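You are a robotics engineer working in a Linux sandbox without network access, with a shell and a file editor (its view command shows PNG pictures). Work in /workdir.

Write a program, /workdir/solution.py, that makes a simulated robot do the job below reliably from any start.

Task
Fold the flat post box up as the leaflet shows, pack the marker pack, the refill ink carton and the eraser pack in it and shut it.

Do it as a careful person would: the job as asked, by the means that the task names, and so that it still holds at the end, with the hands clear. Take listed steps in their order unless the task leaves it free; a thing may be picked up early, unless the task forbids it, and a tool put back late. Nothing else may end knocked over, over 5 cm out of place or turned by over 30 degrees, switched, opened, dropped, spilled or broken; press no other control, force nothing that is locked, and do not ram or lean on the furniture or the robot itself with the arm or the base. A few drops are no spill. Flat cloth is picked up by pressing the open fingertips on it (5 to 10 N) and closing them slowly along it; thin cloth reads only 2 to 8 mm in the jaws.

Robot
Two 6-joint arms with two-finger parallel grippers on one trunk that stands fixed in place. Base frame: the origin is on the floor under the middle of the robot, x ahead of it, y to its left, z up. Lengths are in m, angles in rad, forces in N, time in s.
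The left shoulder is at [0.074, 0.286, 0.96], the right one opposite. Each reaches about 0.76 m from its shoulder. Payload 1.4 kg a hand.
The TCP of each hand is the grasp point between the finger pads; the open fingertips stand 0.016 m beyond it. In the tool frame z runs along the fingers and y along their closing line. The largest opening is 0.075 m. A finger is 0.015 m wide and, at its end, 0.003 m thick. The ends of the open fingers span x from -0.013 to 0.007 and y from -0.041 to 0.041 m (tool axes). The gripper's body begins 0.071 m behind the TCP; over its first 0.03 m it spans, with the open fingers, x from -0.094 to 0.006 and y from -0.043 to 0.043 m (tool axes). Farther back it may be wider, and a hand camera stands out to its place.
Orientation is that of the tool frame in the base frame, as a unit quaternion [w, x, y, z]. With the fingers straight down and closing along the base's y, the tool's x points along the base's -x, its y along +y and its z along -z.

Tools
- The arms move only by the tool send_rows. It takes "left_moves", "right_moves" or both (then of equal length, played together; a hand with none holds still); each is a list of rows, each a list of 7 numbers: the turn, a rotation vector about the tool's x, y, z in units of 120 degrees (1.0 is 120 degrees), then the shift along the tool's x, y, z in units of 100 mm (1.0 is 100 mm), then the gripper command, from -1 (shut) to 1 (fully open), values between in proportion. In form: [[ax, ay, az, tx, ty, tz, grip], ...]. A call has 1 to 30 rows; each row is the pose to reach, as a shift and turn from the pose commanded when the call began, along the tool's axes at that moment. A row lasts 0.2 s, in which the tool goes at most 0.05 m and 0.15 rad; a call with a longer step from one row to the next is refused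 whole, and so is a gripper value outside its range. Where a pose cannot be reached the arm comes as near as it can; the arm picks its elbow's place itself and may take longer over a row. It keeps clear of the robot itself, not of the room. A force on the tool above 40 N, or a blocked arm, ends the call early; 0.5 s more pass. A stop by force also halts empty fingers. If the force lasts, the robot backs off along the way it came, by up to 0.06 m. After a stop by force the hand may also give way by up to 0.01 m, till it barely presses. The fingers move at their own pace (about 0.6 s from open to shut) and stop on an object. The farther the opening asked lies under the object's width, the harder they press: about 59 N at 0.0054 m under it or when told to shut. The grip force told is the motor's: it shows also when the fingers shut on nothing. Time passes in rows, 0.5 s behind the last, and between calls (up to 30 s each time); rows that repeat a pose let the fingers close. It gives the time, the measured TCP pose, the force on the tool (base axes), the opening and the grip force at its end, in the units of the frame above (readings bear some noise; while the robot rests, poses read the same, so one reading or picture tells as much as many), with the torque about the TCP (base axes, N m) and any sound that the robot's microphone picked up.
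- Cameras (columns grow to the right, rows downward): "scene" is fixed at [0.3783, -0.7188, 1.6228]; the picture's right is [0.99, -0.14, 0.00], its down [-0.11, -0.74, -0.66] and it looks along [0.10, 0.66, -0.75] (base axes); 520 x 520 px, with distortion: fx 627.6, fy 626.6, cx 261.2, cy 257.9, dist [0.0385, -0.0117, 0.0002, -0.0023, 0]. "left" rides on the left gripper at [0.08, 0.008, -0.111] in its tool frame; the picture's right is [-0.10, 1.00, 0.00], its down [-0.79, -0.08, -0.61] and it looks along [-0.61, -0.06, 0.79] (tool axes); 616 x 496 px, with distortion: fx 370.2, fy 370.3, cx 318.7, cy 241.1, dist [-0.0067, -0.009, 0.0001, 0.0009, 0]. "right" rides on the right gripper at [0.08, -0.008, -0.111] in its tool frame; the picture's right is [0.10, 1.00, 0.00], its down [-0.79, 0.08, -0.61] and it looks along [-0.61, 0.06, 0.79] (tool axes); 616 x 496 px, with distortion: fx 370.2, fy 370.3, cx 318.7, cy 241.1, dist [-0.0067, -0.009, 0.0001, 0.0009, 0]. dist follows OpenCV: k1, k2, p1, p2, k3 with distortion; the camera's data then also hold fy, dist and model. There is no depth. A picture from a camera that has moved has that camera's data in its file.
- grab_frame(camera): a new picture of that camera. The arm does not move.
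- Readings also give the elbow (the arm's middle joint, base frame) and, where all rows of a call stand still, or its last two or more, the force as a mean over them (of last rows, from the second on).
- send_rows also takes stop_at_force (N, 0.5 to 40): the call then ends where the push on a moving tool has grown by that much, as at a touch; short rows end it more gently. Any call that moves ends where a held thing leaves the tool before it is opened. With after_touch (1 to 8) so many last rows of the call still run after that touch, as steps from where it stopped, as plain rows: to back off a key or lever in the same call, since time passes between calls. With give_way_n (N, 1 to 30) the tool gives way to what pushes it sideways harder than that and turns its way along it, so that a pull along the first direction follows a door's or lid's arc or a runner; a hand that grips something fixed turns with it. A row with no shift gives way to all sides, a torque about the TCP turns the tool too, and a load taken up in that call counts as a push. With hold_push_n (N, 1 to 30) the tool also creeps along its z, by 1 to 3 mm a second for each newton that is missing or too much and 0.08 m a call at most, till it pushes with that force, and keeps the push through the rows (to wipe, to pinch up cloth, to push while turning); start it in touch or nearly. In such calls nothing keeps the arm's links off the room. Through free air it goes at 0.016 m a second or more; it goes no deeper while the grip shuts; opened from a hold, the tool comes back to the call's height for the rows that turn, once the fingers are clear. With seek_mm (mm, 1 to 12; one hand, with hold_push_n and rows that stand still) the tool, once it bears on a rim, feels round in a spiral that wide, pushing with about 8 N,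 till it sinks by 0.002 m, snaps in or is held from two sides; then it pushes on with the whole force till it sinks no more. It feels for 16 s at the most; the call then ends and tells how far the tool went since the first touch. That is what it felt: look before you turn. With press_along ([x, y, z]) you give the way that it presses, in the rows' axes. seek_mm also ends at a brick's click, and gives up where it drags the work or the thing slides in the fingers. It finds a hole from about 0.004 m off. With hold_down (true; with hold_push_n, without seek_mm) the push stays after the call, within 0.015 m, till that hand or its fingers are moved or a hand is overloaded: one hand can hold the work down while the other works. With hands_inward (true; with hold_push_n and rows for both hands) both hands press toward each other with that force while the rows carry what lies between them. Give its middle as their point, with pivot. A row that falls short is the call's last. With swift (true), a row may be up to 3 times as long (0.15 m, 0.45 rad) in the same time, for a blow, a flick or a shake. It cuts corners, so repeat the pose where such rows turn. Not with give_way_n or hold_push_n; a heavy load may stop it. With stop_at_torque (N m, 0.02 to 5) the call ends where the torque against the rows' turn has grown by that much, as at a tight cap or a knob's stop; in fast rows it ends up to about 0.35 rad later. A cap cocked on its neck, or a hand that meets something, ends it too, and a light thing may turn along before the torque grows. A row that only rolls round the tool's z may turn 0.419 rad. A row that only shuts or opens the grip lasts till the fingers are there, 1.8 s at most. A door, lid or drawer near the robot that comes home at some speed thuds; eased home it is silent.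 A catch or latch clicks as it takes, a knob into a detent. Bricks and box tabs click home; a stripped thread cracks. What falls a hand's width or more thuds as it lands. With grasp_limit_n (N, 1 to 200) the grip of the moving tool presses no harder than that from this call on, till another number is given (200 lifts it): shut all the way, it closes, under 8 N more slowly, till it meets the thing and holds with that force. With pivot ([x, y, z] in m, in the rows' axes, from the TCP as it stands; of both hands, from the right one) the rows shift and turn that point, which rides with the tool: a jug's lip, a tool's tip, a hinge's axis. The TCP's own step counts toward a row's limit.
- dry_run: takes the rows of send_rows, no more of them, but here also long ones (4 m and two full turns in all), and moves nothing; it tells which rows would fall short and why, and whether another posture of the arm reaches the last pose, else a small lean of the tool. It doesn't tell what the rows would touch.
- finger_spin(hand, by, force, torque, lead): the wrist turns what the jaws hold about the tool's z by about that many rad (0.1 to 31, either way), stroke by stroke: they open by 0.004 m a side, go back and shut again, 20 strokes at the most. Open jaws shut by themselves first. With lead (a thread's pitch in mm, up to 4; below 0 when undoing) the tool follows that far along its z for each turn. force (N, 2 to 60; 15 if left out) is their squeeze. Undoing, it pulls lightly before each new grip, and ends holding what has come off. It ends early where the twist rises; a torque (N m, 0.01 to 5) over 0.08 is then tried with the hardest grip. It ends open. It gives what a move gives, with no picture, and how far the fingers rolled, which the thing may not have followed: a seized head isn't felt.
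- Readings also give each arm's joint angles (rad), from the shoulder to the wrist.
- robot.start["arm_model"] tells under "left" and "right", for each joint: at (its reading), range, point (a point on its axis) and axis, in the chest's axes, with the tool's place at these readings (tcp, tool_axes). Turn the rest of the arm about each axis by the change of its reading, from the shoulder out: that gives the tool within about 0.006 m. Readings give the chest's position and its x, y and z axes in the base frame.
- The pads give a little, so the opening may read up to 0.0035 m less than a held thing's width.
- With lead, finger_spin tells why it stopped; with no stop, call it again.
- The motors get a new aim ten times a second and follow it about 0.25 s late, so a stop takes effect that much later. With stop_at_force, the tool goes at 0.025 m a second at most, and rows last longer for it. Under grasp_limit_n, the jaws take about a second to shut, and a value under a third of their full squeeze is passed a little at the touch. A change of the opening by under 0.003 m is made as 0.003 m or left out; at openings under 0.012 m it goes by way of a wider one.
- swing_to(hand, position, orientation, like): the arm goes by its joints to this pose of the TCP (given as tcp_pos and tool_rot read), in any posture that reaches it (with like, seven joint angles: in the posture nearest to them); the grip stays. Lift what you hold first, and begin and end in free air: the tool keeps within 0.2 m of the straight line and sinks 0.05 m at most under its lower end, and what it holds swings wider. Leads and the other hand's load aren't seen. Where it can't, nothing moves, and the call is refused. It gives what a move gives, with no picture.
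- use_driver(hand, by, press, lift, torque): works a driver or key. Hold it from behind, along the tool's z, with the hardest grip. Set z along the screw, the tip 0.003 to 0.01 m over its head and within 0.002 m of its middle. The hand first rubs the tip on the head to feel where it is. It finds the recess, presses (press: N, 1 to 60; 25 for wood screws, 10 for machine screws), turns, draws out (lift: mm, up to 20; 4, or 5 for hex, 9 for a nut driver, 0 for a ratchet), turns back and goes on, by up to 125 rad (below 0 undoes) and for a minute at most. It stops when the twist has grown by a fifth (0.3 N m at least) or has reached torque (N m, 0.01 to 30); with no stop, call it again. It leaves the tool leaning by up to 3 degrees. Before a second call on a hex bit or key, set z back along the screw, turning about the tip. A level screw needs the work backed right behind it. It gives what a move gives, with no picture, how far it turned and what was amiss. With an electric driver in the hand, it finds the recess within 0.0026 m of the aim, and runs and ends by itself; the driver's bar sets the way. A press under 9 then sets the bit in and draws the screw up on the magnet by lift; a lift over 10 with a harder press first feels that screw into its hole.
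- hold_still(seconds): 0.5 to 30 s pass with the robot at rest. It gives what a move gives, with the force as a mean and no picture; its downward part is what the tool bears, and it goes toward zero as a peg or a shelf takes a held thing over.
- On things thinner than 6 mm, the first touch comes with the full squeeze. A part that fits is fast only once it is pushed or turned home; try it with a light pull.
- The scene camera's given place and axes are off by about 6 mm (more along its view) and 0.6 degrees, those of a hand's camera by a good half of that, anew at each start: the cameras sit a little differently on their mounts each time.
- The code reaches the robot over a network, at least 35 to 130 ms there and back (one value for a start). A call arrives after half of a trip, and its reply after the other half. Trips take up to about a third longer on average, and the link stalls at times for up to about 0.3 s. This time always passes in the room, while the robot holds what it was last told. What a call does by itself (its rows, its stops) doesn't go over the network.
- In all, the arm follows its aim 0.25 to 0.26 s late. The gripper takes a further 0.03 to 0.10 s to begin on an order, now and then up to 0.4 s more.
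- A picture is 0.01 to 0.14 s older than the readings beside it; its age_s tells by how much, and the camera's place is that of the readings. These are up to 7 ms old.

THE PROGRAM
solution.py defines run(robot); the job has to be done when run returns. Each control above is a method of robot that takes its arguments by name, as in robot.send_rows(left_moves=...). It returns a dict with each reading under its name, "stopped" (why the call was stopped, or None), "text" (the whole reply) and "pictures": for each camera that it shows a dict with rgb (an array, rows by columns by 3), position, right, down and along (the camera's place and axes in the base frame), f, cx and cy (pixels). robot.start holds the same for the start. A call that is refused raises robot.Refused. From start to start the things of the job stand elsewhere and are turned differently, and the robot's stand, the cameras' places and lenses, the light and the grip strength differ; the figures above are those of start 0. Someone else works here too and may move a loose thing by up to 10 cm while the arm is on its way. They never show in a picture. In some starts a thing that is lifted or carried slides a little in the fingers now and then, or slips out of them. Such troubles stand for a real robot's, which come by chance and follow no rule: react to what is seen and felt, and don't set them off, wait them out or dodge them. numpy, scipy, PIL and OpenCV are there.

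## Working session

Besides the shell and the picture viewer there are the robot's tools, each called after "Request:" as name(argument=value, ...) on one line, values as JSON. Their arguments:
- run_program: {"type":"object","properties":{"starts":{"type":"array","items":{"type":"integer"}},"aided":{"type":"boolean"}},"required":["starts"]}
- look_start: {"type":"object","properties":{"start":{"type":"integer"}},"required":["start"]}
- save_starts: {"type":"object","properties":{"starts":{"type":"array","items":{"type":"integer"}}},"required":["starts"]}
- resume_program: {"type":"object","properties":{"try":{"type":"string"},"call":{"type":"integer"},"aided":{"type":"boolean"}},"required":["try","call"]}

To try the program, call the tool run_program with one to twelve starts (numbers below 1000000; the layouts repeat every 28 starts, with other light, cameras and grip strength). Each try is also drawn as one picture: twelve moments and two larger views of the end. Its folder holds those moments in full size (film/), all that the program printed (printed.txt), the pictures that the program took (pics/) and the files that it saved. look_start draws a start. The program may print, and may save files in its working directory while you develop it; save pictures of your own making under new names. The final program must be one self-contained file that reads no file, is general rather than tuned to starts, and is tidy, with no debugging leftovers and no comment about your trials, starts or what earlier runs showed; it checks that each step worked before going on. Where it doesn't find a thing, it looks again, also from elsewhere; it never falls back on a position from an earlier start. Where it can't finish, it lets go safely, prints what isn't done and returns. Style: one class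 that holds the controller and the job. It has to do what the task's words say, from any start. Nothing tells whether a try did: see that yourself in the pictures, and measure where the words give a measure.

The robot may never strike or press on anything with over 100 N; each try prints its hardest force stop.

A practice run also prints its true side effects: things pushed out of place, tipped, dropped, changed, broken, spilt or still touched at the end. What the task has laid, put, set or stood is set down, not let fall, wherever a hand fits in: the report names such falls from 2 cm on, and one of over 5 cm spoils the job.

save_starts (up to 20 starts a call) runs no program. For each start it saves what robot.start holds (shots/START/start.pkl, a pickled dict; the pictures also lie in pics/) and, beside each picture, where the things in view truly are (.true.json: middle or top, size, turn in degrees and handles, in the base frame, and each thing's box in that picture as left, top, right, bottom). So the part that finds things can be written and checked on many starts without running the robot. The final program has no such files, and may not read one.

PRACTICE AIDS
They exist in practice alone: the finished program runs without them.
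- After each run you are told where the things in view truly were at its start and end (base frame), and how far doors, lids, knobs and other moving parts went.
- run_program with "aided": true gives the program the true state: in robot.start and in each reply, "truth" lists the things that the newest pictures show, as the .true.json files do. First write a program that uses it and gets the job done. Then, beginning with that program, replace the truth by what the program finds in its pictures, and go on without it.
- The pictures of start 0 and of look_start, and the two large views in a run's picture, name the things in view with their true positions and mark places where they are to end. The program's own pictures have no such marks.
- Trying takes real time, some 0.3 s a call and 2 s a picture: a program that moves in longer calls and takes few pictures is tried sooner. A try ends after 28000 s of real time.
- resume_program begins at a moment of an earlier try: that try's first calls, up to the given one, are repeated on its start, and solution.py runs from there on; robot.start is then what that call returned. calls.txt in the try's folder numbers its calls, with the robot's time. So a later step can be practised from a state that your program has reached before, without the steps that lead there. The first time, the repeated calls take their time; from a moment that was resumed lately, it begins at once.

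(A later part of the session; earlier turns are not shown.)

```bash
cd /workdir; cat src/d_fold.py src/e_pack.py
```

```text
    # ------------------------------------------------------------ folding

    def flat_ways(self, name):
        """Ways to raise a side, the front or the back. An edge that lies on the table is prised up first."""
        ways, last = [], LAST.get(name, name)
        for along in {"front": (-20, 20), "back": (-40, 0, 40)}.get(name, (-30, 0, 30)):
            hinge, axis, out, length = hinge_line(name, along)
            flat = apply(self.panel(last), hinge + out * length)[2] < (11 if name in LAST else 18)
            depths = {"front": (50, 70, 90), "back": (45, 65)}.get(name, (125, 150))
            holds = press_holds([hinge + axis * a - out * depth for a in (-20, 0, 20) for depth in depths], 22)
            holds = holds * (not self.packed) + SIDE_GRIPS * (name in LAST)
            for heading, pitch in product(bearing(axis) + [0, 180], (8, 24, 40)):
                R, strokes = stance(heading, pitch), prising(name, along, stance(heading)) if flat else {}
                if name not in LAST:
                    strokes.update(list(bending(name, along, R, 50 if flat else self.angle(name)).items())[int(flat):])
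                elif not flat:
                    strokes = (lifting if name == "back" else erecting)(along, R, *self.chain(last))
                elif pitch != 24:
                    continue
                ways += [way_of(name, hand, strokes, abs(pitch - 20) / 100 + abs(along) / 200, holds) for hand in SIDE]
        return ways

    def ear_ways(self, name):
        which, end, _ = name.split()
        holds = press_holds(list(product((85, 150, 205) if end == "front" else (-85, -145), (-60, 0, 60))), 10)
        return [way_of(name, hand, swinging(which, end, stance(heading, pitch)), pitch / 50, FRONT_GRIPS if self.clicks >= 2 else holds)
                for hand in SIDE for heading in (0, 180) for pitch in (0, 15)]

    def fold_ear(self, way):
        self.fold(way, [PANELS[way.name][0], way.name], (90, 87), (90, 35), (90, -30))

    def shut_ways(self):
        ways = []
        for hand, along in product(SIDE, (-40, 0, 40)):
            tucks = [way_of("flap", OTHER[hand], tucking(along + aside, stance(heading, pitch)), pitch / 5 + abs(aside) / 2)
                     for aside, heading, pitch in product((-15, 0, 15), (90, -90), (0, 15, 30))]
            ways += [way_of("lid", hand, shutting(along, stance(heading, pitch), self.angle("back"), self.angle("lid")),
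                            pitch / 100 + abs(along) / 40, RIM_PRESSES, tucks) for heading, pitch in product((90, -90), (0, 25))]
        return ways

    def roll_ways(self, name):
        now, ways = (self.angle("front"), self.angle("top") + self.angle("inner")), []
        for hand, side in product(SIDE, (-1, 1)):
            presses = [way_of("top", OTHER[hand], pressing(-60 * side, rot(V, -inward) @ rot(U, lean * side) @ stance(heading)),
                              abs(inward - 8) / 3 + lean / 8)
                       for heading, inward, lean in product(range(0, 360, 45), (0, 12, 25), (0, 20, 40)) if not (lean and heading % 90)]
            ways += [way_of(name, hand, rolling(22 * side, stance(heading, pitch), tilt, *now), pitch / 200 + (22 - tilt) / 25,
                            ROLL_GRIPS, presses) for heading, pitch, tilt in product((90, -90), (0, 20, 40), (22, 0))]
        return ways

    def roll(self, way):
        """One hand doubles the front wall over the ears and keeps it so; the other presses its tabs home."""
        hand, squeeze = way.hand, way.strokes["squeeze"]
        self.clicks = 0
        over = self.bend(hand, way.strokes["bend"], 45)
        self.extra[hand] *= 0
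        self.tell("over", hand, cam=hand)
        over = over and self.bend(hand, way.strokes["roll"], 25, VERTICAL) and self.fingertips(hand)[2] < 48
        self.extra[hand] *= 0
        self.tell("roll", hand, cam=hand)
        for lower in (0, 5, 8):
            if over and self.opening(hand) > 12 and self.fingertips(hand)[0] > -70:
                self.work(hand, [(pose(p=-lower * UP) @ T, effort) for T, effort in squeeze], 8)
                self.tell("squeeze", hand, cam=hand)
        if (np.abs(self.fingertips(hand)[::2] - (-58, 16)) < (18, 15)).all() and 5.5 < self.opening(hand) < 14:
            self.let_go()
            for shift in (-3, -8, 2, -12, 6):
                if self.clicks < 2 and 5 < self.opening(hand) < 14:
                    self.press_tabs(way, shift)
        self.retreat(hand, 75)
        self.settle(hand)
        if self.clicks >= 2:
            self.expect_folds(0.4, top=(83, 1), inner=(97, 1), **dict.fromkeys(LOCKED, 90))
            self.expect_place()
            self.look(hand)
        else:
            outcomes = (52, 40, 55), (52, 10, 15), (89, 80, 98)
            self.refind(*(dict(zip(("front", "top", "inner"), angles)) for angles in outcomes))

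    def shut(self):
        """One hand brings the lid over; the other holds the box, then tucks the flap in."""
        for _ in range(5):
            with suppress(RuntimeError):
                self.fold_lid(6)
            way = self.prepare(self.shut_ways())
            self.log(self.n, "== shut")
            tuck = self.bring_lid_over(way.hand, way.strokes) and self.catch_flap(way)
            self.move({way.hand: way.strokes["leave"]}, 9)
            if tuck and self.tuck_flap(way, tuck) and self.is_shut():
                return
            self.guesses = [lid_guess(*angles) for angles in SPRUNG[0 if tuck else 1:]]
            self.refind(*self.guesses)
        raise RuntimeError("the lid does not stay shut")

    def chain(self, name):
        """The angles of the hinges that carry a panel."""
        return self.state[FOLDS][CARRIED[NAMES.index(name)]]

    def wing_ways(self, name):
        holds = BASE_PRESSES * (not self.packed) + FRONT_GRIPS
        return [way_of(name, hand, pulling(name, 5, stance(flip, pitch), *self.chain(name)), pitch / 100, holds)
                for hand, flip, pitch in product(SIDE, (0, 180), (5, 22, 38))]

    def fold_wing(self, way):
        self.fold(way, ["back", "lid", way.name], (8, 12, 88), (8, 12, 25))
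        if self.angle(way.name) > 96:  # no crease stays bent that far
            self.expect(way.name, 94, 1.5)

    def repeat(self, names, ways_for, act, done):
        """Works on these things till each is done. Each further try prefers another way and is judged
        more leniently, and after three tries the box is moved."""
        tried, last = {name: [] for name in names}, None
        while todo := [name for name in names if not done(name, 2 * max(len(tried[name]) - 1, 0))]:
            if max(len(tried[name]) for name in todo) >= 9:
                raise RuntimeError("failed with the " + " and the ".join(todo))
            options = [[way._replace(cost=way.cost + tried[name].count(i) / 2) for i, way in enumerate(ways_for(name))]
                       for name in todo]
            if last in todo and len(tried[last]) % 3 == 0:
                self.hands_off()
                self.relocate(options[todo.index(last)], (), away=True)
            way = self.prepare(sum(options, []), options if len(todo) > 1 else ())
            last = way.name
            tried[last] += [i for ways in options for i, option in enumerate(ways) if option is way]
            self.log(self.n, "==", way.name)
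            act(way)
        self.guesses = ()

    def beyond(self, least, hinge=None):
        return lambda name, slack: self.angle(hinge or name) > least - slack

    def fold_walls(self):
        self.repeat([which + " side" for which in SIDE], self.flat_ways, self.fold_side, self.beyond(80))
        self.repeat([name for name in NAMES if "ear" in name], self.ear_ways, self.fold_ear, self.beyond(76))
        self.repeat(["front"], self.flat_ways, self.fold_end, self.beyond(35))
        self.repeat(["inner"], self.roll_ways, self.roll, lambda *_: self.clicks >= 2)

    def fold_lid(self, slack=0):
        """A lid that has been pressed down once is laid back, so that it resists the tucking again."""
        self.repeat(["back"], self.flat_ways, self.fold_end,
                    lambda _, more: self.angle("flap") > 42 - slack - more and self.angle("lid") < 46 + more)
        self.repeat(WINGS, self.wing_ways, self.fold_wing, self.beyond(84 - slack))

    def bring_lid_over(self, hand, strokes):
        """The holding hand watches how far the lid has come, as a steep one pushes the box away once that is let go."""
        self.work(hand, strokes["enter"] + strokes["raise"], 8)
        self.bend(hand, strokes["bend"], 30)
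        self.reading = self.robot.hold_still(seconds=6)
        self.tell("half", hand, self.helper)
        self.extra[hand] *= 0
        through = self.work(hand, strokes["slide"], 6) and self.insist(hand, 1, 14)
        self.tell("slide", hand)
        self.expect_folds(2, back=90, flap=(self.angle("flap"), 3))
        if through and self.look(self.helper, {"lid": (52, 4)}, {"lid": (38, 8)}) > 0.5 and self.angle("lid") < 49:
            T, effort = strokes["slide"][-1]
            through = self.work(hand, [(pose(p=min(54 - self.angle("lid"), 16) * (0.1 * UP - U)) @ T, effort)], 6)
        return through

    def tuck_flap(self, way, tuck):
        """Returns whether the fingers end up on a lid that is down."""
        hand, strokes, T = tuck.hand, tuck.strokes, way.strokes["fence"][-1][0]
        self.helper, self.hold = way.hand, Hold(tuple(apply(T, TIP * UP)), T[:3, :3], 18, OPEN, OPEN)
        self.move({way.hand: way.strokes["fence"]}, 9)
        self.tell("fence", way.hand, hand)
        # If the flap's edge lands on the front wall, the finger lets it rise and turns it farther in.
        turn, down = strokes["bend"][1:3], strokes["bend"][3:]
        for path in [strokes["bend"]] + [[(pose(p=(more, 0, 2 + more)) @ T, effort) for T, effort in turn] + down for more in (4, 8)]:
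            home = self.bend(hand, path, 25, VERTICAL, 5) and self.fingertips(hand)[2] < 64
            self.tell("tuck", hand)
            self.extra[hand] *= 0
            if home:
                break
        if home:
            self.work(hand, strokes["hop"], 8)
            self.tell("hop", hand)
            self.work(hand, strokes["press"], 5)
            self.insist(hand, 2, 20, VERTICAL)
            self.tell("home", hand)
            home = bool(38 < self.fingertips(hand)[2] < 55)
        self.reading = self.robot.hold_still(seconds=20 if home else 0.5)
        self.work(hand, strokes["release"][0 if home else -1:])
        self.settle(hand)
        return home

    def fold(self, way, hinges, *outcomes):
        """Does a step and looks which outcome it had, if any; the first one is the wanted one."""
        through = self.perform(way.hand, way.strokes)
        self.inspect(way.hand, hinges[-1], *(dict(zip(hinges, angles)) for angles in (*outcomes, ())[::1 if through else -1]))
        if not through:
            self.hands_off()

    def fold_side(self, way):
        ears = [name for name in HINGES if PANELS[name][0] == way.name]
        self.fold(way, [*ears, way.name], (-33, -33, 88), (0, 0, 40))

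    def fold_end(self, way):
        hinges = [hinge for hinge in HINGES if carries(hinge, LAST[way.name])]
        if "prise" in way.strokes:
            way.strokes["release"] = [shifted(way.strokes["prise"][-1], height * UP) for height in (0, 50)]
            self.fold(way, hinges, (10, 10, 5), (35, 25, 5))
        else:
            self.fold(way, hinges, (45, 15, 8) if way.name == "front" else (*np.maximum(self.chain("lid") / 2, 9), 50), self.chain(hinges[-1]) + 10)

    def press_tabs(self, way, shift):
        """The inner half of the wall can sink into its slots whenever the jaws that hold it ease off."""
        hand, presser = way.hand, OTHER[way.hand]
        # The jaws have the wall in their middle, and so tell where it is.
        self.expect_place(4, self.state[PLACE] + self.box[:3, 0] * (self.fingertips(hand)[0] + 58))
        self.expect_folds(4, top=72, inner=108, **dict.fromkeys(LOCKED, 89))
        strokes = self.sequel(way, self.box)[0].strokes
        if not self.approach(presser, strokes, 35, blind=True):
            return
        frame = self.box @ pose(p=shift * U)
        self.move({presser: strokes["land"]}, 6, frame)
        self.tell("land", presser, cam=hand)
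        for waypoint in strokes["press"]:
            if self.clicks < 2 and self.fingertips(presser)[2] > 36 and self.move({presser: [waypoint]}, 6, frame):
                self.set_jaws(hand, 13)
                self.tell("seat", presser, hand, cam=hand)
                if self.clicks < 2:
                    self.set_jaws(hand, 0)
        self.move({presser: [shifted((self.tool(presser), self.effort[presser]), height * UP) for height in (3, 55)]})
        self.settle(presser)

    def catch_flap(self, way):
        """The hand that held the box takes the lid over by its flap. Returns the way in which it does."""
        self.tell("slid", way.hand, self.helper)
        self.let_go()
        u, _, z = self.fingertips(way.hand)
        lid = 91 - np.degrees(np.arctan2(z - 53, 65 - u))
        self.expect_place(3)
        self.expect_folds(3, back=88, lid=lid - 15, flap=(self.angle("flap"), 6))  # so that the hand comes from well above
        tuck = self.sequel(way, self.box)[0]
        if not self.approach(tuck.hand, tuck.strokes, guesses=({"lid": (lid, 3)}, {"lid": (lid - 8, 8)})):
            return None
        self.log("formula", round(lid))
        back, lid, flap = self.chain("flap")
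        shift = flap_spot(back, min(lid, sum(AJAR[:2]) - back), flap) - flap_spot(*AJAR)
        self.move({tuck.hand: tuck.strokes["touch"]}, 6, self.box @ pose(p=shift))
        self.tell("touch", tuck.hand)
        self.move({tuck.hand: tuck.strokes["catch"]}, 4)
        self.tell("catch", tuck.hand)
        return tuck

    def check_ears(self):
        """A back ear that has been nudged outward would jam the back wall."""
        ears = [which + " back ear" for which in SIDE]
        self.refind(*({ear: (angle, 8) for ear, angle in zip(ears, angles)} for angles in product((88, 60), repeat=2)))
        with suppress(RuntimeError):
            self.repeat(ears, self.ear_ways, self.fold_ear, self.beyond(82))

    def is_shut(self):
        """From behind, a box whose lid has sprung up looks much like a shut one, but it shows its goods."""
        self.hands_off()
        hand = "left" if self.box[1, 3] > 0 else "right"
        self.peer(hand, self.box[:3, 3])
        picture = self.grab(hand)
        if any(self.spot(name, picture) for name in GOODS):
            return False
        self.refind(*(lid_guess(*angles) for angles in (*DOWN, *SPRUNG[:2])))
        return self.chain("lid").sum() > 173


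    # ------------------------------------------------------------ packing

    def best_pick(self, name, hand, pitch):
        """The strokes that pick one of the goods up with the least lean, and the room that they have."""
        frame, now, rated = self.lying(self.goods[name]), self.box @ self.tool(hand), []
        for heading, lean in product((0, 180), (0, -8, 8, -16, 16)):
            strokes = picking(name, stance(heading, pitch, lean))
            poses = frame @ [strokes[key][0][0] for key in ("grip", "lift", "view")]
            room = 300 * solve(hand, poses, np.radians(self.state[ERRORS[hand]][:6]))[1].min() - 10
            rated.append((min(room, 20) - abs(lean) / 2 + 3 * poses[0, :3, 0] @ now[:3, 0], room, strokes))
        return max(rated, key=itemgetter(0))[1:]

    def fetch(self, name):
        """Finds one of the goods and gets it within reach. Returns the room to pick it up, by hand and pitch."""
        for tries in range(4):
            self.seek(name)
            rooms = {(hand, pitch): self.best_pick(name, hand, pitch)[0] for hand, pitch in product(SIDE, (8, 22, 38))}
            point = self.lying(self.goods[name])[:3, 3]
            hand = "left" if point[1] > 0 else "right"
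            out = from_base(hand, point)
            if max(rooms.values()) > 0 and (tries > 1 or np.hypot(*out) < (545 if name in self.missed else 615)):
                return rooms
            path, frame = drawing(name, np.hypot(*out)), pose(rot(UP, bearing(out)), point)
            self.log(self.n, "DRAW", hand, np.hypot(*out), max(rooms.values()))
            if 500 < np.hypot(*out) < 715 and self.travel(hand, path[0], frame):
                self.move({hand: path[1:]}, 8, frame)
                self.settle(hand)
        raise RuntimeError(f"the {name} lies out of reach")

    def pack_ways(self, name):
        rooms = self.fetch(name)
        return [way_of(name, hand, placing(name, stance(heading, pitch)), pitch / 50)
                for (hand, pitch), heading in product(rooms, (90, -90)) if rooms[hand, pitch] >= min(12, max(rooms.values()))]

    def pick(self, name, hand, pitch):
        """Follows one of the goods till it lies right under the hand, and lifts it."""
        for _ in range(4):
            place = self.goods[name]
            room, strokes = self.best_pick(name, hand, pitch)
            if not (room > -8 and self.travel(hand, strokes["view"][0], self.lying(place)) and self.spot(name, self.grab(hand))):
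                return False
            if np.hypot(*(self.goods[name] - place)[:2]) < 7:
                break
        strokes, frame = self.best_pick(name, hand, pitch)[1], self.lying(self.goods[name])
        reached = self.move({hand: strokes["reach"]}, 8, frame)
        self.limit_grip(hand, GRIP_FORCE)
        self.tell("reach %s" % apply(inv(frame) @ self.box, self.fingertips(hand)), cam=hand)
        self.load = apply(inv(strokes["grip"][0][0]), CORNERS * np.add(GOODS[name], 10) - 5 * UP)[np.array(FACES)]
        return reached and self.move({hand: strokes["grip"] + strokes["lift"]}, 12, frame) and self.holds(name, hand)

    def holds(self, name, hand):
        return GOODS[name][2] - 6 < self.opening(hand) < GOODS[name][1] + 4

    def inside(self, name):
        """Whether one of the goods lies in the box and leaves room for the wings and the flap."""
        corners = apply(inv(self.box) @ self.lying(self.goods[name]), CORNERS * GOODS[name])
        return (np.abs(corners[:, :2] - (5, 0)) < (62, 87)).all()

    def pack(self, way):
        name, hand, strokes = way[:3]
        held = self.pick(name, hand, np.degrees(np.arccos(-strokes["lower"][0][0][2, 2])))
        if held:
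            for height in (40, 60, 50):
                if self.approach(hand, strokes, height):
                    break
                self.look("scene")
            held = self.holds(name, hand) and self.move({hand: strokes["lower"]}, 7) and self.holds(name, hand)
            self.tell("lower", hand, cam=hand)
            self.move({hand: strokes["release"]}, 9)
        else:
            self.retreat(hand)
            self.missed.add(name)
        self.load = ()
        self.settle(hand)
        self.limit_grip(hand)
        if held:
            self.refind()
            self.packed = {good for good in self.packed | {name} if not self.spot(good, self.picture) or self.inside(good)}

    def pack_goods(self):
        for name in [*GOODS] * 3:
            if name not in self.packed:
                self.hands_off()
                self.repeat([name], self.pack_ways, self.pack, lambda good, _: good in self.packed)

    # ------------------------------------------------------------ the job

    def stand_clear(self):
        for hand in SIDE:
            if hand != self.helper and self.fingertips(hand)[2] < 55:
                self.retreat(hand)
        self.hands_off()
        for hand in [*SIDE] * 2:
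            self.park(hand)

    def run(self):
        steps = {"finding the flat box": self.survey, "folding the walls": self.fold_walls,
                 "folding the lid's flap and wings": self.fold_lid, "checking the back ears": self.check_ears,
                 "packing the goods": self.pack_goods, "shutting the box": self.shut}
        try:
            for what in list(steps):
                steps[what]()
                del steps[what]
            print("The box is folded, packed and shut.")
        except (RuntimeError, self.robot.Refused) as trouble:
            print(f"Stopped: {trouble}. Not done: {', '.join(steps)}.")
        finally:
            self.stand_clear()


def run(robot):
    BoxPacker(robot).run()
```

```bash
cd /workdir; cat src/c_vision.py; cat dev/mk.sh dev/x.py dev/mockall.sh; ls dev
```

```text
    # ------------------------------------------------------------ seeing the box

    def grab(self, camera):
        picture = dict(self.robot.grab_frame(camera=camera)["pictures"][camera], camera=camera)
        if camera in SIDE:
            picture["joints"] = solve(camera, told_pose(picture) @ inv(self.mount[camera]))[0]
            picture["opening"] = self.opening(camera)
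            if picture["opening"] > 25 and len(self.mount_shifts[camera]) < 7 and not len(self.load):
                self.mount_shifts[camera].append(self.measure_mount(picture))
                self.mount_error[camera] = np.median(self.mount_shifts[camera], 0)
        return dict(picture, shown=self.unhidden(picture, self.camera_pose(picture)))

    def camera_pose(self, picture, errors=None):
        camera = picture["camera"]
        errors = self.state[ERRORS[camera]] if errors is None else errors
        if camera not in SIDE:
            return told_pose(picture) @ pose(rot(errors[3:]), errors[:3])
        return (self.true_pose(camera, picture["joints"], errors) @ pose(p=self.mount_error[camera])
                @ self.mount[camera])

    def measure_mount(self, picture):
        """How far a hand's camera sits off its told place, from the outline of the fingers."""
        points, along = [], []
        for s in (-1, 1):
            for a, b, count in zip(FINGER, FINGER[1:], (10, 5, 2, 10, 8)):
                points += list((np.linspace(a, b, count + 2)[1:-1] + V * picture["opening"] / 2) * [1, s, 1])
                along += [unit(b - a) * [s, 1, s]] * count
        points, mount, shift = np.array(points), self.mount[picture["camera"]], np.zeros(3)
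        red = cv2.GaussianBlur(picture["rgb"][..., 0].astype("f4"), (0, 0), 0.7)
        for reach in (24, 16, 10, 6, 4, 3, 2):
            pixels, normals = edge_normals(picture, mount, points - shift, np.array(along))
            offsets = np.arange(-reach - 1, reach + 1.01, 0.25)
            profile = sample(red, pixels[:, None] + offsets[:, None] * normals[:, None])
            found = pixels + normals * offsets[4:-4][(profile[:, 8:] - profile[:, :-8]).argmax(1), None]
            shift = least_squares(lambda d: dot(project(picture, mount, points - d) - found, normals),
                                  shift, loss="soft_l1", f_scale=reach / 6).x
        return shift

    def unhidden(self, picture, camera):
        """Mask of the pixels that the arms don't cover."""
        mask = np.ones(picture["rgb"].shape[:2], "u1")
        for hand in SIDE:
            if hand == picture["camera"]:
                mount = pose(p=self.mount_error[hand]) @ self.mount[hand]
                finger = np.vstack([(-60, 0, -60), FINGER, (TOE, 25, -56), (-40, 25, -60)]) + V * picture["opening"] / 2
                body = [(-1, -62, -61), (-1, 62, -61), (-1, 62, -120), (-1, -62, -120)]
                for outline in (finger, finger * [1, -1, 1], body, *self.load):
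                    cv2.fillPoly(mask, [project(picture, mount, outline).astype("i4")], 0)
                continue
            balls = arm_balls(hand, self.box @ self.tool(hand), self.opening(hand))[1]
            balls = np.vstack([balls, np.linspace(balls[-3], 2 * balls[-1] - balls[-3], 7)])  # down the upper arm
            for ball, pixel in zip(balls, project(picture, camera, balls[:, :3])):
                if np.abs(pixel).max() < 1500:
                    radius = 1.1 * ball[3] * picture["f"] / max(apply(inv(camera), ball[:3])[2], 20)
                    cv2.circle(mask, (int(pixel[0]), int(pixel[1])), int(radius), 0, -1)
        return cv2.erode(mask, np.ones((7, 7), "u1"))

    def features(self, picture, camera):
        """Per pixel: brightness, two tints, likeness to the card, and whether it is unhidden."""
        r, g, b = cv2.split(cv2.GaussianBlur(picture["rgb"].astype("f4"), (0, 0), 0.7))
        mask = picture["shown"].astype("f4")
        layers = np.dstack([g, (g - r) / (g + r + 30), (b - g) / (b + g + 30), mask])
        poses = self.box @ panel_poses(self.state[FOLDS])[EDGES[:, 0].astype(int)]
        faces = np.einsum("nij,nj->ni", poses[:, :3], np.c_[EDGES[:, 1:3] - 20 * EDGES[:, 3:5], np.ones((len(EDGES), 2))])
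        seen = sample(layers, project(picture, camera, faces)[None])[0]
        seen = seen[(seen[:, 3] > 0.99) & (seen[:, 0] > 25) & (seen[:, 0] < 245)]
        if len(seen) < 20:
            return None
        card = np.median(seen[seen[:, 1] >= np.percentile(seen[:, 1], 30)], 0)
        layers = (layers[..., :3] - card[:3]) / [card[0], 0.17, 0.33]
        like = np.exp(-0.5 * (layers[..., 1] / 0.2) ** 2 - 0.5 * (layers[..., 2] / 0.25) ** 2)
        like *= np.clip((layers[..., 0] + 0.7) / 0.2, 0, 1)
        return np.dstack([layers, like, mask]).astype("f4")

    def rough_fit(self, picture, camera, features):
        """Searches the place of the box, then hinge after hinge, as far as they are in doubt."""
        shrink = 2 if picture["camera"] in SIDE else 1
        small = cv2.resize(features, None, fx=1 / shrink, fy=1 / shrink, interpolation=cv2.INTER_AREA)
        grid = np.dstack(np.meshgrid(np.arange(small.shape[1]), np.arange(small.shape[0])))
        votes = []
        for angle in np.arange(16) * np.pi / 8:
            normal = np.array([np.cos(angle), np.sin(angle)])
            strength = edge_strength(sample(small, grid - normal), sample(small, grid + normal))
            strength = np.minimum(strength / 0.25, 1) ** 2 * sample(small[..., 3], grid - 2 * normal)
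            strength = np.mean([sample(strength.astype("f4"), grid + k * normal[::-1] * [1, -1])
                                for k in (-4, -2, 0, 2, 4)], 0)
            votes.append(cv2.blur(cv2.dilate(strength, np.ones((3, 3), "u1")), (3, 3)) - 0.25 * small[..., 4])
        votes = np.pad(votes, ((0, 0), (1, 1), (1, 1)))

        def score(points, along, outward):
            pixels = project(picture, camera, points)
            normals = (project(picture, camera, points + along) - pixels)[..., ::-1] * [1, -1]
            normals *= np.sign(dot(project(picture, camera, points + outward) - pixels, normals))[..., None]
            way = np.round(np.arctan2(normals[..., 1], normals[..., 0]) * 8 / np.pi).astype(int) % 16
            cell = np.clip((pixels + 0.5) // shrink + 1, 0, np.array(votes.shape[:0:-1]) - 1).astype(int)
            return votes[way, cell[..., 1], cell[..., 0]].sum(-1)

        def known_cuts():
            *edges, panel = visible_cuts(on_table(*guess[PLACE]) @ panel_poses(guess[FOLDS]), camera[:3, 3])
            return [values[~CARRIED[panel][:, unsure].any(1)] for values in edges]

        guess, spread = self.state[:FOLDS.stop].copy(), np.sqrt(np.diag(self.doubt))
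        unsure = spread[FOLDS] > 4
        if spread[:2].max() > 3:
            points, along, outward = known_cuts()
            steps = np.arange(-2.5 * spread[0], 2.5 * spread[0] + 1, max(2.5, spread[0] / 8))
            shifts = np.array([(x, y, 0) for x in steps for y in steps])
            best, start = -np.inf, guess[PLACE].copy()
            for turn in np.arange(-2.5 * spread[2], 2.5 * spread[2] + 0.5, max(1.3, spread[2] / 6)):
                T = about(self.box[:3, 3], UP, turn)
                total = 2 * score(apply(T, points[::2]) + shifts[:, None], along[::2] @ T[:3, :3].T, outward[::2] @ T[:3, :3].T)
                total -= dot(shifts, shifts) / spread[0] ** 2 + (turn / spread[2]) ** 2
                if total.max() > best:
                    best, guess[PLACE] = total.max(), start + shifts[total.argmax()] + UP * turn
        for k in np.flatnonzero(unsure):
            i, unsure[k] = FOLDS.start + k, False
            angles = self.state[i] + np.arange(-3 * spread[i], 3 * spread[i] + 1, 1.5 if CARRIED[:, k].sum() > 3 else 2.5)
            totals = []
            for guess[i] in angles:
                totals.append(score(*known_cuts()) - 0.3 * ((guess[i] - self.state[i]) / spread[i]) ** 2)
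            guess[i] = angles[np.argmax(totals)]
        return guess

    def fit(self, picture):
        """Updates the state from the cut edges in a picture. Returns how well each point on them matches."""
        start, errors = self.camera_pose(picture), ERRORS[picture["camera"]]
        features = self.features(picture, start)
        if features is None:
            return np.zeros(1)
        # The fit works on the box's state and a small motion of the camera.
        link = np.vstack([np.eye(FOLDS.stop, len(self.state)), np.zeros((6, len(self.state)))])
        for i, nudge in enumerate(np.eye(errors.stop - errors.start) * 0.1):
            change = inv(start) @ self.camera_pose(picture, self.state[errors] + nudge)
            link[-6:, errors.start + i] = np.r_[change[:3, 3], turn_of(change)] / 0.1
        noise = np.r_[[1e-4] * FOLDS.stop, np.array([0.5] * 3 + [0.02] * 3) * (1 if "joints" in picture else 0.02)]
        prior = link @ self.doubt @ link.T + np.diag(noise)
        stiffness = np.linalg.inv(prior)
        delta = np.r_[self.rough_fit(picture, start, features) - self.state[:FOLDS.stop], np.zeros(6)]
        for width in (20, 12, 7, 4, 2.5, 1.5, 1, 1)[0 if np.trace(prior[-3:, -3:]) > 4 else 3:]:
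            now, camera = self.state[:FOLDS.stop] + delta[:-6], start @ pose(rot(delta[-3:]), delta[-6:-3])
            poses = on_table(*now[PLACE]) @ panel_poses(now[FOLDS])
            edges = visible_cuts(poses, camera[:3, 3])
            shown = sample(features[..., 4], project(picture, camera, edges[0])[None])[0] > 0.99
            if shown.sum() < 30:
                return np.zeros(1)
            points, along, outward, panel = (values[shown] for values in edges)
            pixels, normals = edge_normals(picture, camera, points, along)
            normals *= np.sign(dot(project(picture, camera, points + outward) - pixels, normals))[:, None]
            offsets = np.arange(-2 * width - 5, 2 * width + 5.01, 0.5)
            profile = np.mean([sample(features, project(picture, camera, points + k * along)[:, None]
                                      + offsets[:, None] * normals[:, None]) for k in (-1.5, 0, 1.5)], 0)
            strength = edge_strength(profile[:, 3:-7], profile[:, 7:-3])
            peaks = (strength[:, 1:-1] >= strength[:, :-2]) & (strength[:, 1:-1] > strength[:, 2:])
            peaks = peaks * np.minimum(strength[:, 1:-1] / 0.15, 1) ** 2 * profile[:, :-12, 3]
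            slope = np.stack([dot(project(picture, camera, points + 0.1 * e) - pixels, normals) / 0.1
                              for e in np.eye(3)], 1)
            pivots = [(poses[0, :3, 3], UP)]
            pivots += [(apply(T, PANELS[h][1]), T[:3, :3] @ PANELS[h][2]) for h, T in zip(HINGES, poses[1:])]
            pivots += [(camera[:3, 3], -axis) for axis in camera[:3, :3].T]
            turns = np.radians([dot(slope, np.cross(axis, points - origin)) for origin, axis in pivots]).T
            J = np.c_[slope[:, :2], turns[:, 0], turns[:, 1:-3] * CARRIED[panel], -slope @ camera[:3, :3], turns[:, -3:]]
            variance = width ** 2 + 0.3 * dot(slope, slope)
            change = np.zeros_like(delta)
            for _ in range(4):
                weights = peaks * np.exp(-0.5 * (offsets[6:-6] - (J @ change)[:, None]) ** 2 / variance[:, None])
                misses = weights @ offsets[6:-6] / (weights.sum(1) + 1e-9)
                match = weights.sum(1) / (weights.sum(1) + 0.15)
                share = np.bincount(panel, match, len(NAMES)) / (np.bincount(panel, None, len(NAMES)) + 2)
                pull = J.T * (match * (share[panel] > 0.3) / variance / 4)
                change = np.linalg.solve(pull @ J + stiffness, pull @ misses - stiffness @ delta)
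            delta += change
        if match.mean() < MATCH:
            return np.zeros(1)
        gain = self.doubt @ link.T @ stiffness
        self.state += gain @ delta
        self.doubt -= gain @ (prior - np.linalg.inv(pull @ J + stiffness)) @ gain.T
        self.doubt = (self.doubt + self.doubt.T) / 2
        return match

    def look(self, camera, *guesses, earlier=()):
        """Fits the box to a new picture, from whichever guess at its hinges suits that and the earlier ones
        best, and searches farther round if none suits well. Returns the share of the edges found, or 0."""
        self.picture = self.grab(camera)
        pictures, before = [self.picture, *earlier], (self.state, self.doubt)

        def attempt(guess, order, moved=False):
            self.state, self.doubt = map(np.copy, before)
            self.expect_folds(13, **guess)
            if moved:
                self.expect_place(42)
            matches = {i: self.fit(pictures[i]) for i in order}
            score = sum((match - MATCH).sum() for match in matches.values())
            score = (0.6 * score - 8 if moved else score) - 1.5 * (guess in guesses[1:])
            return score, matches[0].mean(), guess, self.state, self.doubt

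        best = max(starmap(attempt, product(guesses or [{}], permutations(range(len(pictures))))), key=itemgetter(0))
        if best[1] < 0.6:
            best = max(best, attempt(best[2], [0], True), key=itemgetter(0))
        _, match, _, self.state, self.doubt = best
        self.match = match
        return match

    def top_view(self, pictures):
        """Colours of the map's cells, each from the scene picture in which the arms are farthest from
        it or else from a hand's, and whether they are seen at all."""
        views, rooms = [], []
        for picture in pictures:
            pixels = project(picture, self.camera_pose(picture), MAP)
            views.append(sample(cv2.GaussianBlur(picture["rgb"].astype("f4"), (0, 0), 1.0), pixels))
            room = sample(np.pad(distance_transform_edt(picture["shown"])[4:-4, 4:-4], 4).astype("f4"), pixels)
            rooms.append(np.minimum(room, 9.5) if picture["camera"] in SIDE else room)
        return np.choose(np.argmax(rooms, 0)[..., None], views), np.max(rooms, 0) > 9

    def find_blank(self, pictures):
        """Lays the blank either way round on its patch of colour, and fits it to the edges in the last
        three pictures. Returns whether it fits."""
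        evidence, outlines = sum(map(self.card_seen, pictures)), [panel[3] for panel in PANELS.values()]
        first, before = best_place(evidence, outlines, range(-180, 180, 4)), (self.state, self.doubt)
        for place in (first, best_place(evidence, outlines, first[2] + np.arange(160, 201, 4))):
            self.state, self.doubt = map(np.copy, before)
            self.expect_place(14, place)
            if sum((self.fit(picture) - MATCH).sum() for picture in pictures[-3:]) > 150:
                return True
        self.state, self.doubt = before
        return False

    def map_table(self, view, shown, seen):
        """Finds the table's front edge and the tray; whatever else is not bare wood may be tall."""
        r, g, b = cv2.split(view)
        blank = stamp([panel[3] for panel in PANELS.values()], self.state[PLACE]) > 0
        warmth = (r - b) / (r + b + 10)
        warm = (warmth > np.median(warmth[blank & seen]) - 0.1) & (r > 0.3 * np.median(r[blank & seen]))
        edge = MAP[..., 0] - MAP[np.argmax((warm & seen).sum(1) > 0.6 * seen.sum(1) + 10), 0, 0]
        felt = ~warm & (edge > 0) & (g > 1.15 * r) & (g < np.median(g[blank & seen]))
        evidence = shown * (felt + 2 * sum(painted(view, name) for name in GOODS) - 0.5 * warm)
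        self.tray = best_place(evidence, [rectangle(*TRAY)], range(0, 180, 5))
        tray = distance_from(stamp([rectangle(*TRAY)], self.tray) > 0)
        other = binary_fill_holes(seen & ~warm & ~blank & (edge > 40) & (tray > 40))
        tall = distance_from(binary_opening(other, iterations=4))
        self.ground = np.dstack([edge, np.min([tray, tall, MAP[..., 0] - PLATFORM[:, 0].sum()], 0), tall])

    def survey(self):
        """Looks at the table with the arms in several postures, and finds the blank and the free room."""
        scenes = []
        for swings in ((-0.85, -0.3, 0.3), (0.5, -0.55), (-1.1, 0.0)):
            for swing in swings:
                for hand in SIDE:
                    self.travel(hand, (forward(hand, np.r_[swing, PARKED[1:]])[0], [OPEN]), np.eye(4))
                scenes.append(self.grab("scene"))
            pictures = scenes + [self.grab(hand) for hand in SIDE]
            if self.find_blank(pictures):
                return self.map_table(*self.top_view(pictures), self.top_view(scenes)[1])
        raise RuntimeError("could not find the flat box")

    def lying(self, places):
        """Frames under goods that lie at these places: on the tray, or else on the card or the table."""
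        T = on_table(*np.transpose(places))
        on_tray = (np.abs(apply(inv(on_table(*self.tray)), T[..., :3, 3])) < np.array(TRAY) / 2 + 15).all(-1)
        T[..., 2, 3] += TRAY[2] if on_tray.mean() > 0.5 else CARD
        return T

    def spot(self, name, picture):
        """Fits one of the goods to the pixels that have its colour or are white. Returns whether it was seen."""
        camera, rgb = self.camera_pose(picture), cv2.GaussianBlur(picture["rgb"].astype("f4"), (0, 0), 0.7)
        shown = picture["shown"]
        paint = (painted(rgb, name) * shown).astype("f4")
        edge, _, tall = self.room(MAP)
        heat = cv2.GaussianBlur(sample(paint, project(picture, camera, MAP + 18 * UP)) * (edge > 0) * (tall > 0), (0, 0), 5)
        if heat.max() < 0.07:
            return False
        place = np.r_[MAP[np.unravel_index(heat.argmax(), MAP_SIZE)][:2], 0]
        around = rgb[cv2.dilate(paint, np.ones((41, 41))) > cv2.dilate(paint, np.ones((9, 9)))]
        pale = rgb[..., 2] > np.maximum(min(1.35 * np.median(around[:, 2]), 235), 0.87 * rgb[..., 1])
        pale &= ~np.any([painted(rgb, other) for other in GOODS], 0)
        evidence = shown * cv2.morphologyEx(np.select([paint > 0, pale], [1, 0.4], -0.5), cv2.MORPH_CLOSE, np.ones((3, 3)))
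        for reach, turn, count in ((GOODS[name][0] / 4, 90, 19), (12, 15, 7), (6, 7, 7), (3, 3, 7), (1.5, 1.5, 7)):
            steps = np.linspace(-reach, reach, 7)
            places = place + np.array(list(product(steps, steps, np.linspace(-turn, turn, count))))
            corners = np.einsum("nij,kj->nki", self.lying(places)[:, :3], np.c_[CORNERS * GOODS[name], np.ones(8)])
            total, _ = coverage(evidence, project(picture, camera, corners))
            place = places[total.argmax()]
        visible, area = coverage(shown, project(picture, camera, corners[[total.argmax()]]))
        if total.max() < 0.24 * max(visible[0], area[0] / 2):
            return False
        self.goods[name] = place
        return True

    def peer(self, hand, point):
        """Brings a hand's camera over a point on the table."""
        out = from_base(hand, point)
        T = pose(stance(bearing(out)), (*point[:2] - out + unit(out) * np.clip(np.hypot(*out) - 70, 240, 430), 0))
        self.park(OTHER[hand])
        self.travel(hand, (self.raised(hand, T, TABLE + 190), [OPEN]), np.eye(4))

    def refind(self, *guesses):
        """Looks for the box with the arms out of the way, and then from above."""
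        self.hands_off()
        for hand in SIDE:
            self.park(hand)
        self.expect_place()
        guesses = guesses or ({}, *self.guesses)
        seen = [self.picture] if self.look("scene", *guesses) else []
        for i, hand in enumerate(sorted(SIDE, key=lambda hand: -SIDE[hand] * self.box[1, 3])):
            self.peer(hand, self.box[:3, 3])
            if any(guesses):
                self.expect_place()
            if self.look(hand, *guesses, earlier=seen[i:] * any(guesses)):
                return
        if not seen:
            raise RuntimeError("lost sight of the box")

    def inspect(self, hand, panel, *guesses):
        """Looks at what a step has made of a panel's hinges; from elsewhere too if that stays in doubt."""
        hinges, self.guesses = CARRIED[NAMES.index(panel)], list(filter(None, guesses))
        self.expect_place()
        for camera in (hand, "scene"):
            if self.look(camera, *guesses) > 0.55 and hinges @ self.doubt[FOLDS, FOLDS] @ hinges < 36:
                return
        self.refind(*guesses)

    def seek(self, name):
        """Looks for one of the goods over the tray, round the box and all over the table."""
        for point in (self.goods.get(name, self.tray), self.box[:3, 3], self.tray):
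            for hand in sorted(SIDE, key=lambda hand: -SIDE[hand] * point[1]):
                self.peer(hand, point)
                if self.spot(name, self.grab(hand)) or self.spot(name, self.grab("scene")):
                    return
        raise RuntimeError("could not find the " + name)

    def card_seen(self, picture):
        """Where the map shows card (1) or something else (-1). Card is warm in colour like the table, but less red."""
        view, seen = self.top_view([picture])
        r, g, b = cv2.split(view)
        warm, green = seen & (r > 1.08 * b + 4), (g - r) / (g + r + 10)
        if warm.sum() < 500:
            return np.zeros(MAP_SIZE)
        return 2 * warm * np.clip((green - np.percentile(green[warm], 30)) / 0.06, 0, 1) - seen

cd /workdir; cat src/*.py dev/dbg.py dev/$1 dev/tail.py > solution.py
def run(robot):
    b=begin(robot)
    if b.n: Dev.survey=lambda s:0
    b.run()
cd /workdir; export OMP_NUM_THREADS=1 OPENBLAS_NUM_THREADS=1
echo ${@:-$(seq 0 27)} | tr ' ' '\n' | xargs -P2 -I{} sh -c 'python dev/mock.py {} > /tmp/mock/{}.out 2>&1'
for n in ${@:-$(seq 0 27)}; do echo -n "$n: c$(grep -c carry /tmp/mock/$n/log.txt) $(grep -E 'Stopped|CRASH|Error' /tmp/mock/$n.out | cut -c1-250 | sed 's/Not done.*//') $(grep -c 'at limit' /tmp/mock/$n.out | sed 's/^0$//')| "; done
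crop.py
dbg.py
ed.py
feas.py
gaps.py
lg.py
lg.sh
lib.py
mk.sh
mock.py
mockall.sh
old
ortho.npy
ortho.py
prises.py
show.py
spots.py
t2.py
t3.py
t4.py
t5.py
t_ajar.py
t_goods.py
t_map.py
t_survey.py
tail.py
tips.py
tq.py
track.py
x.py
y.py
y2.py
y_front.py
y_roll.py
z.py
```

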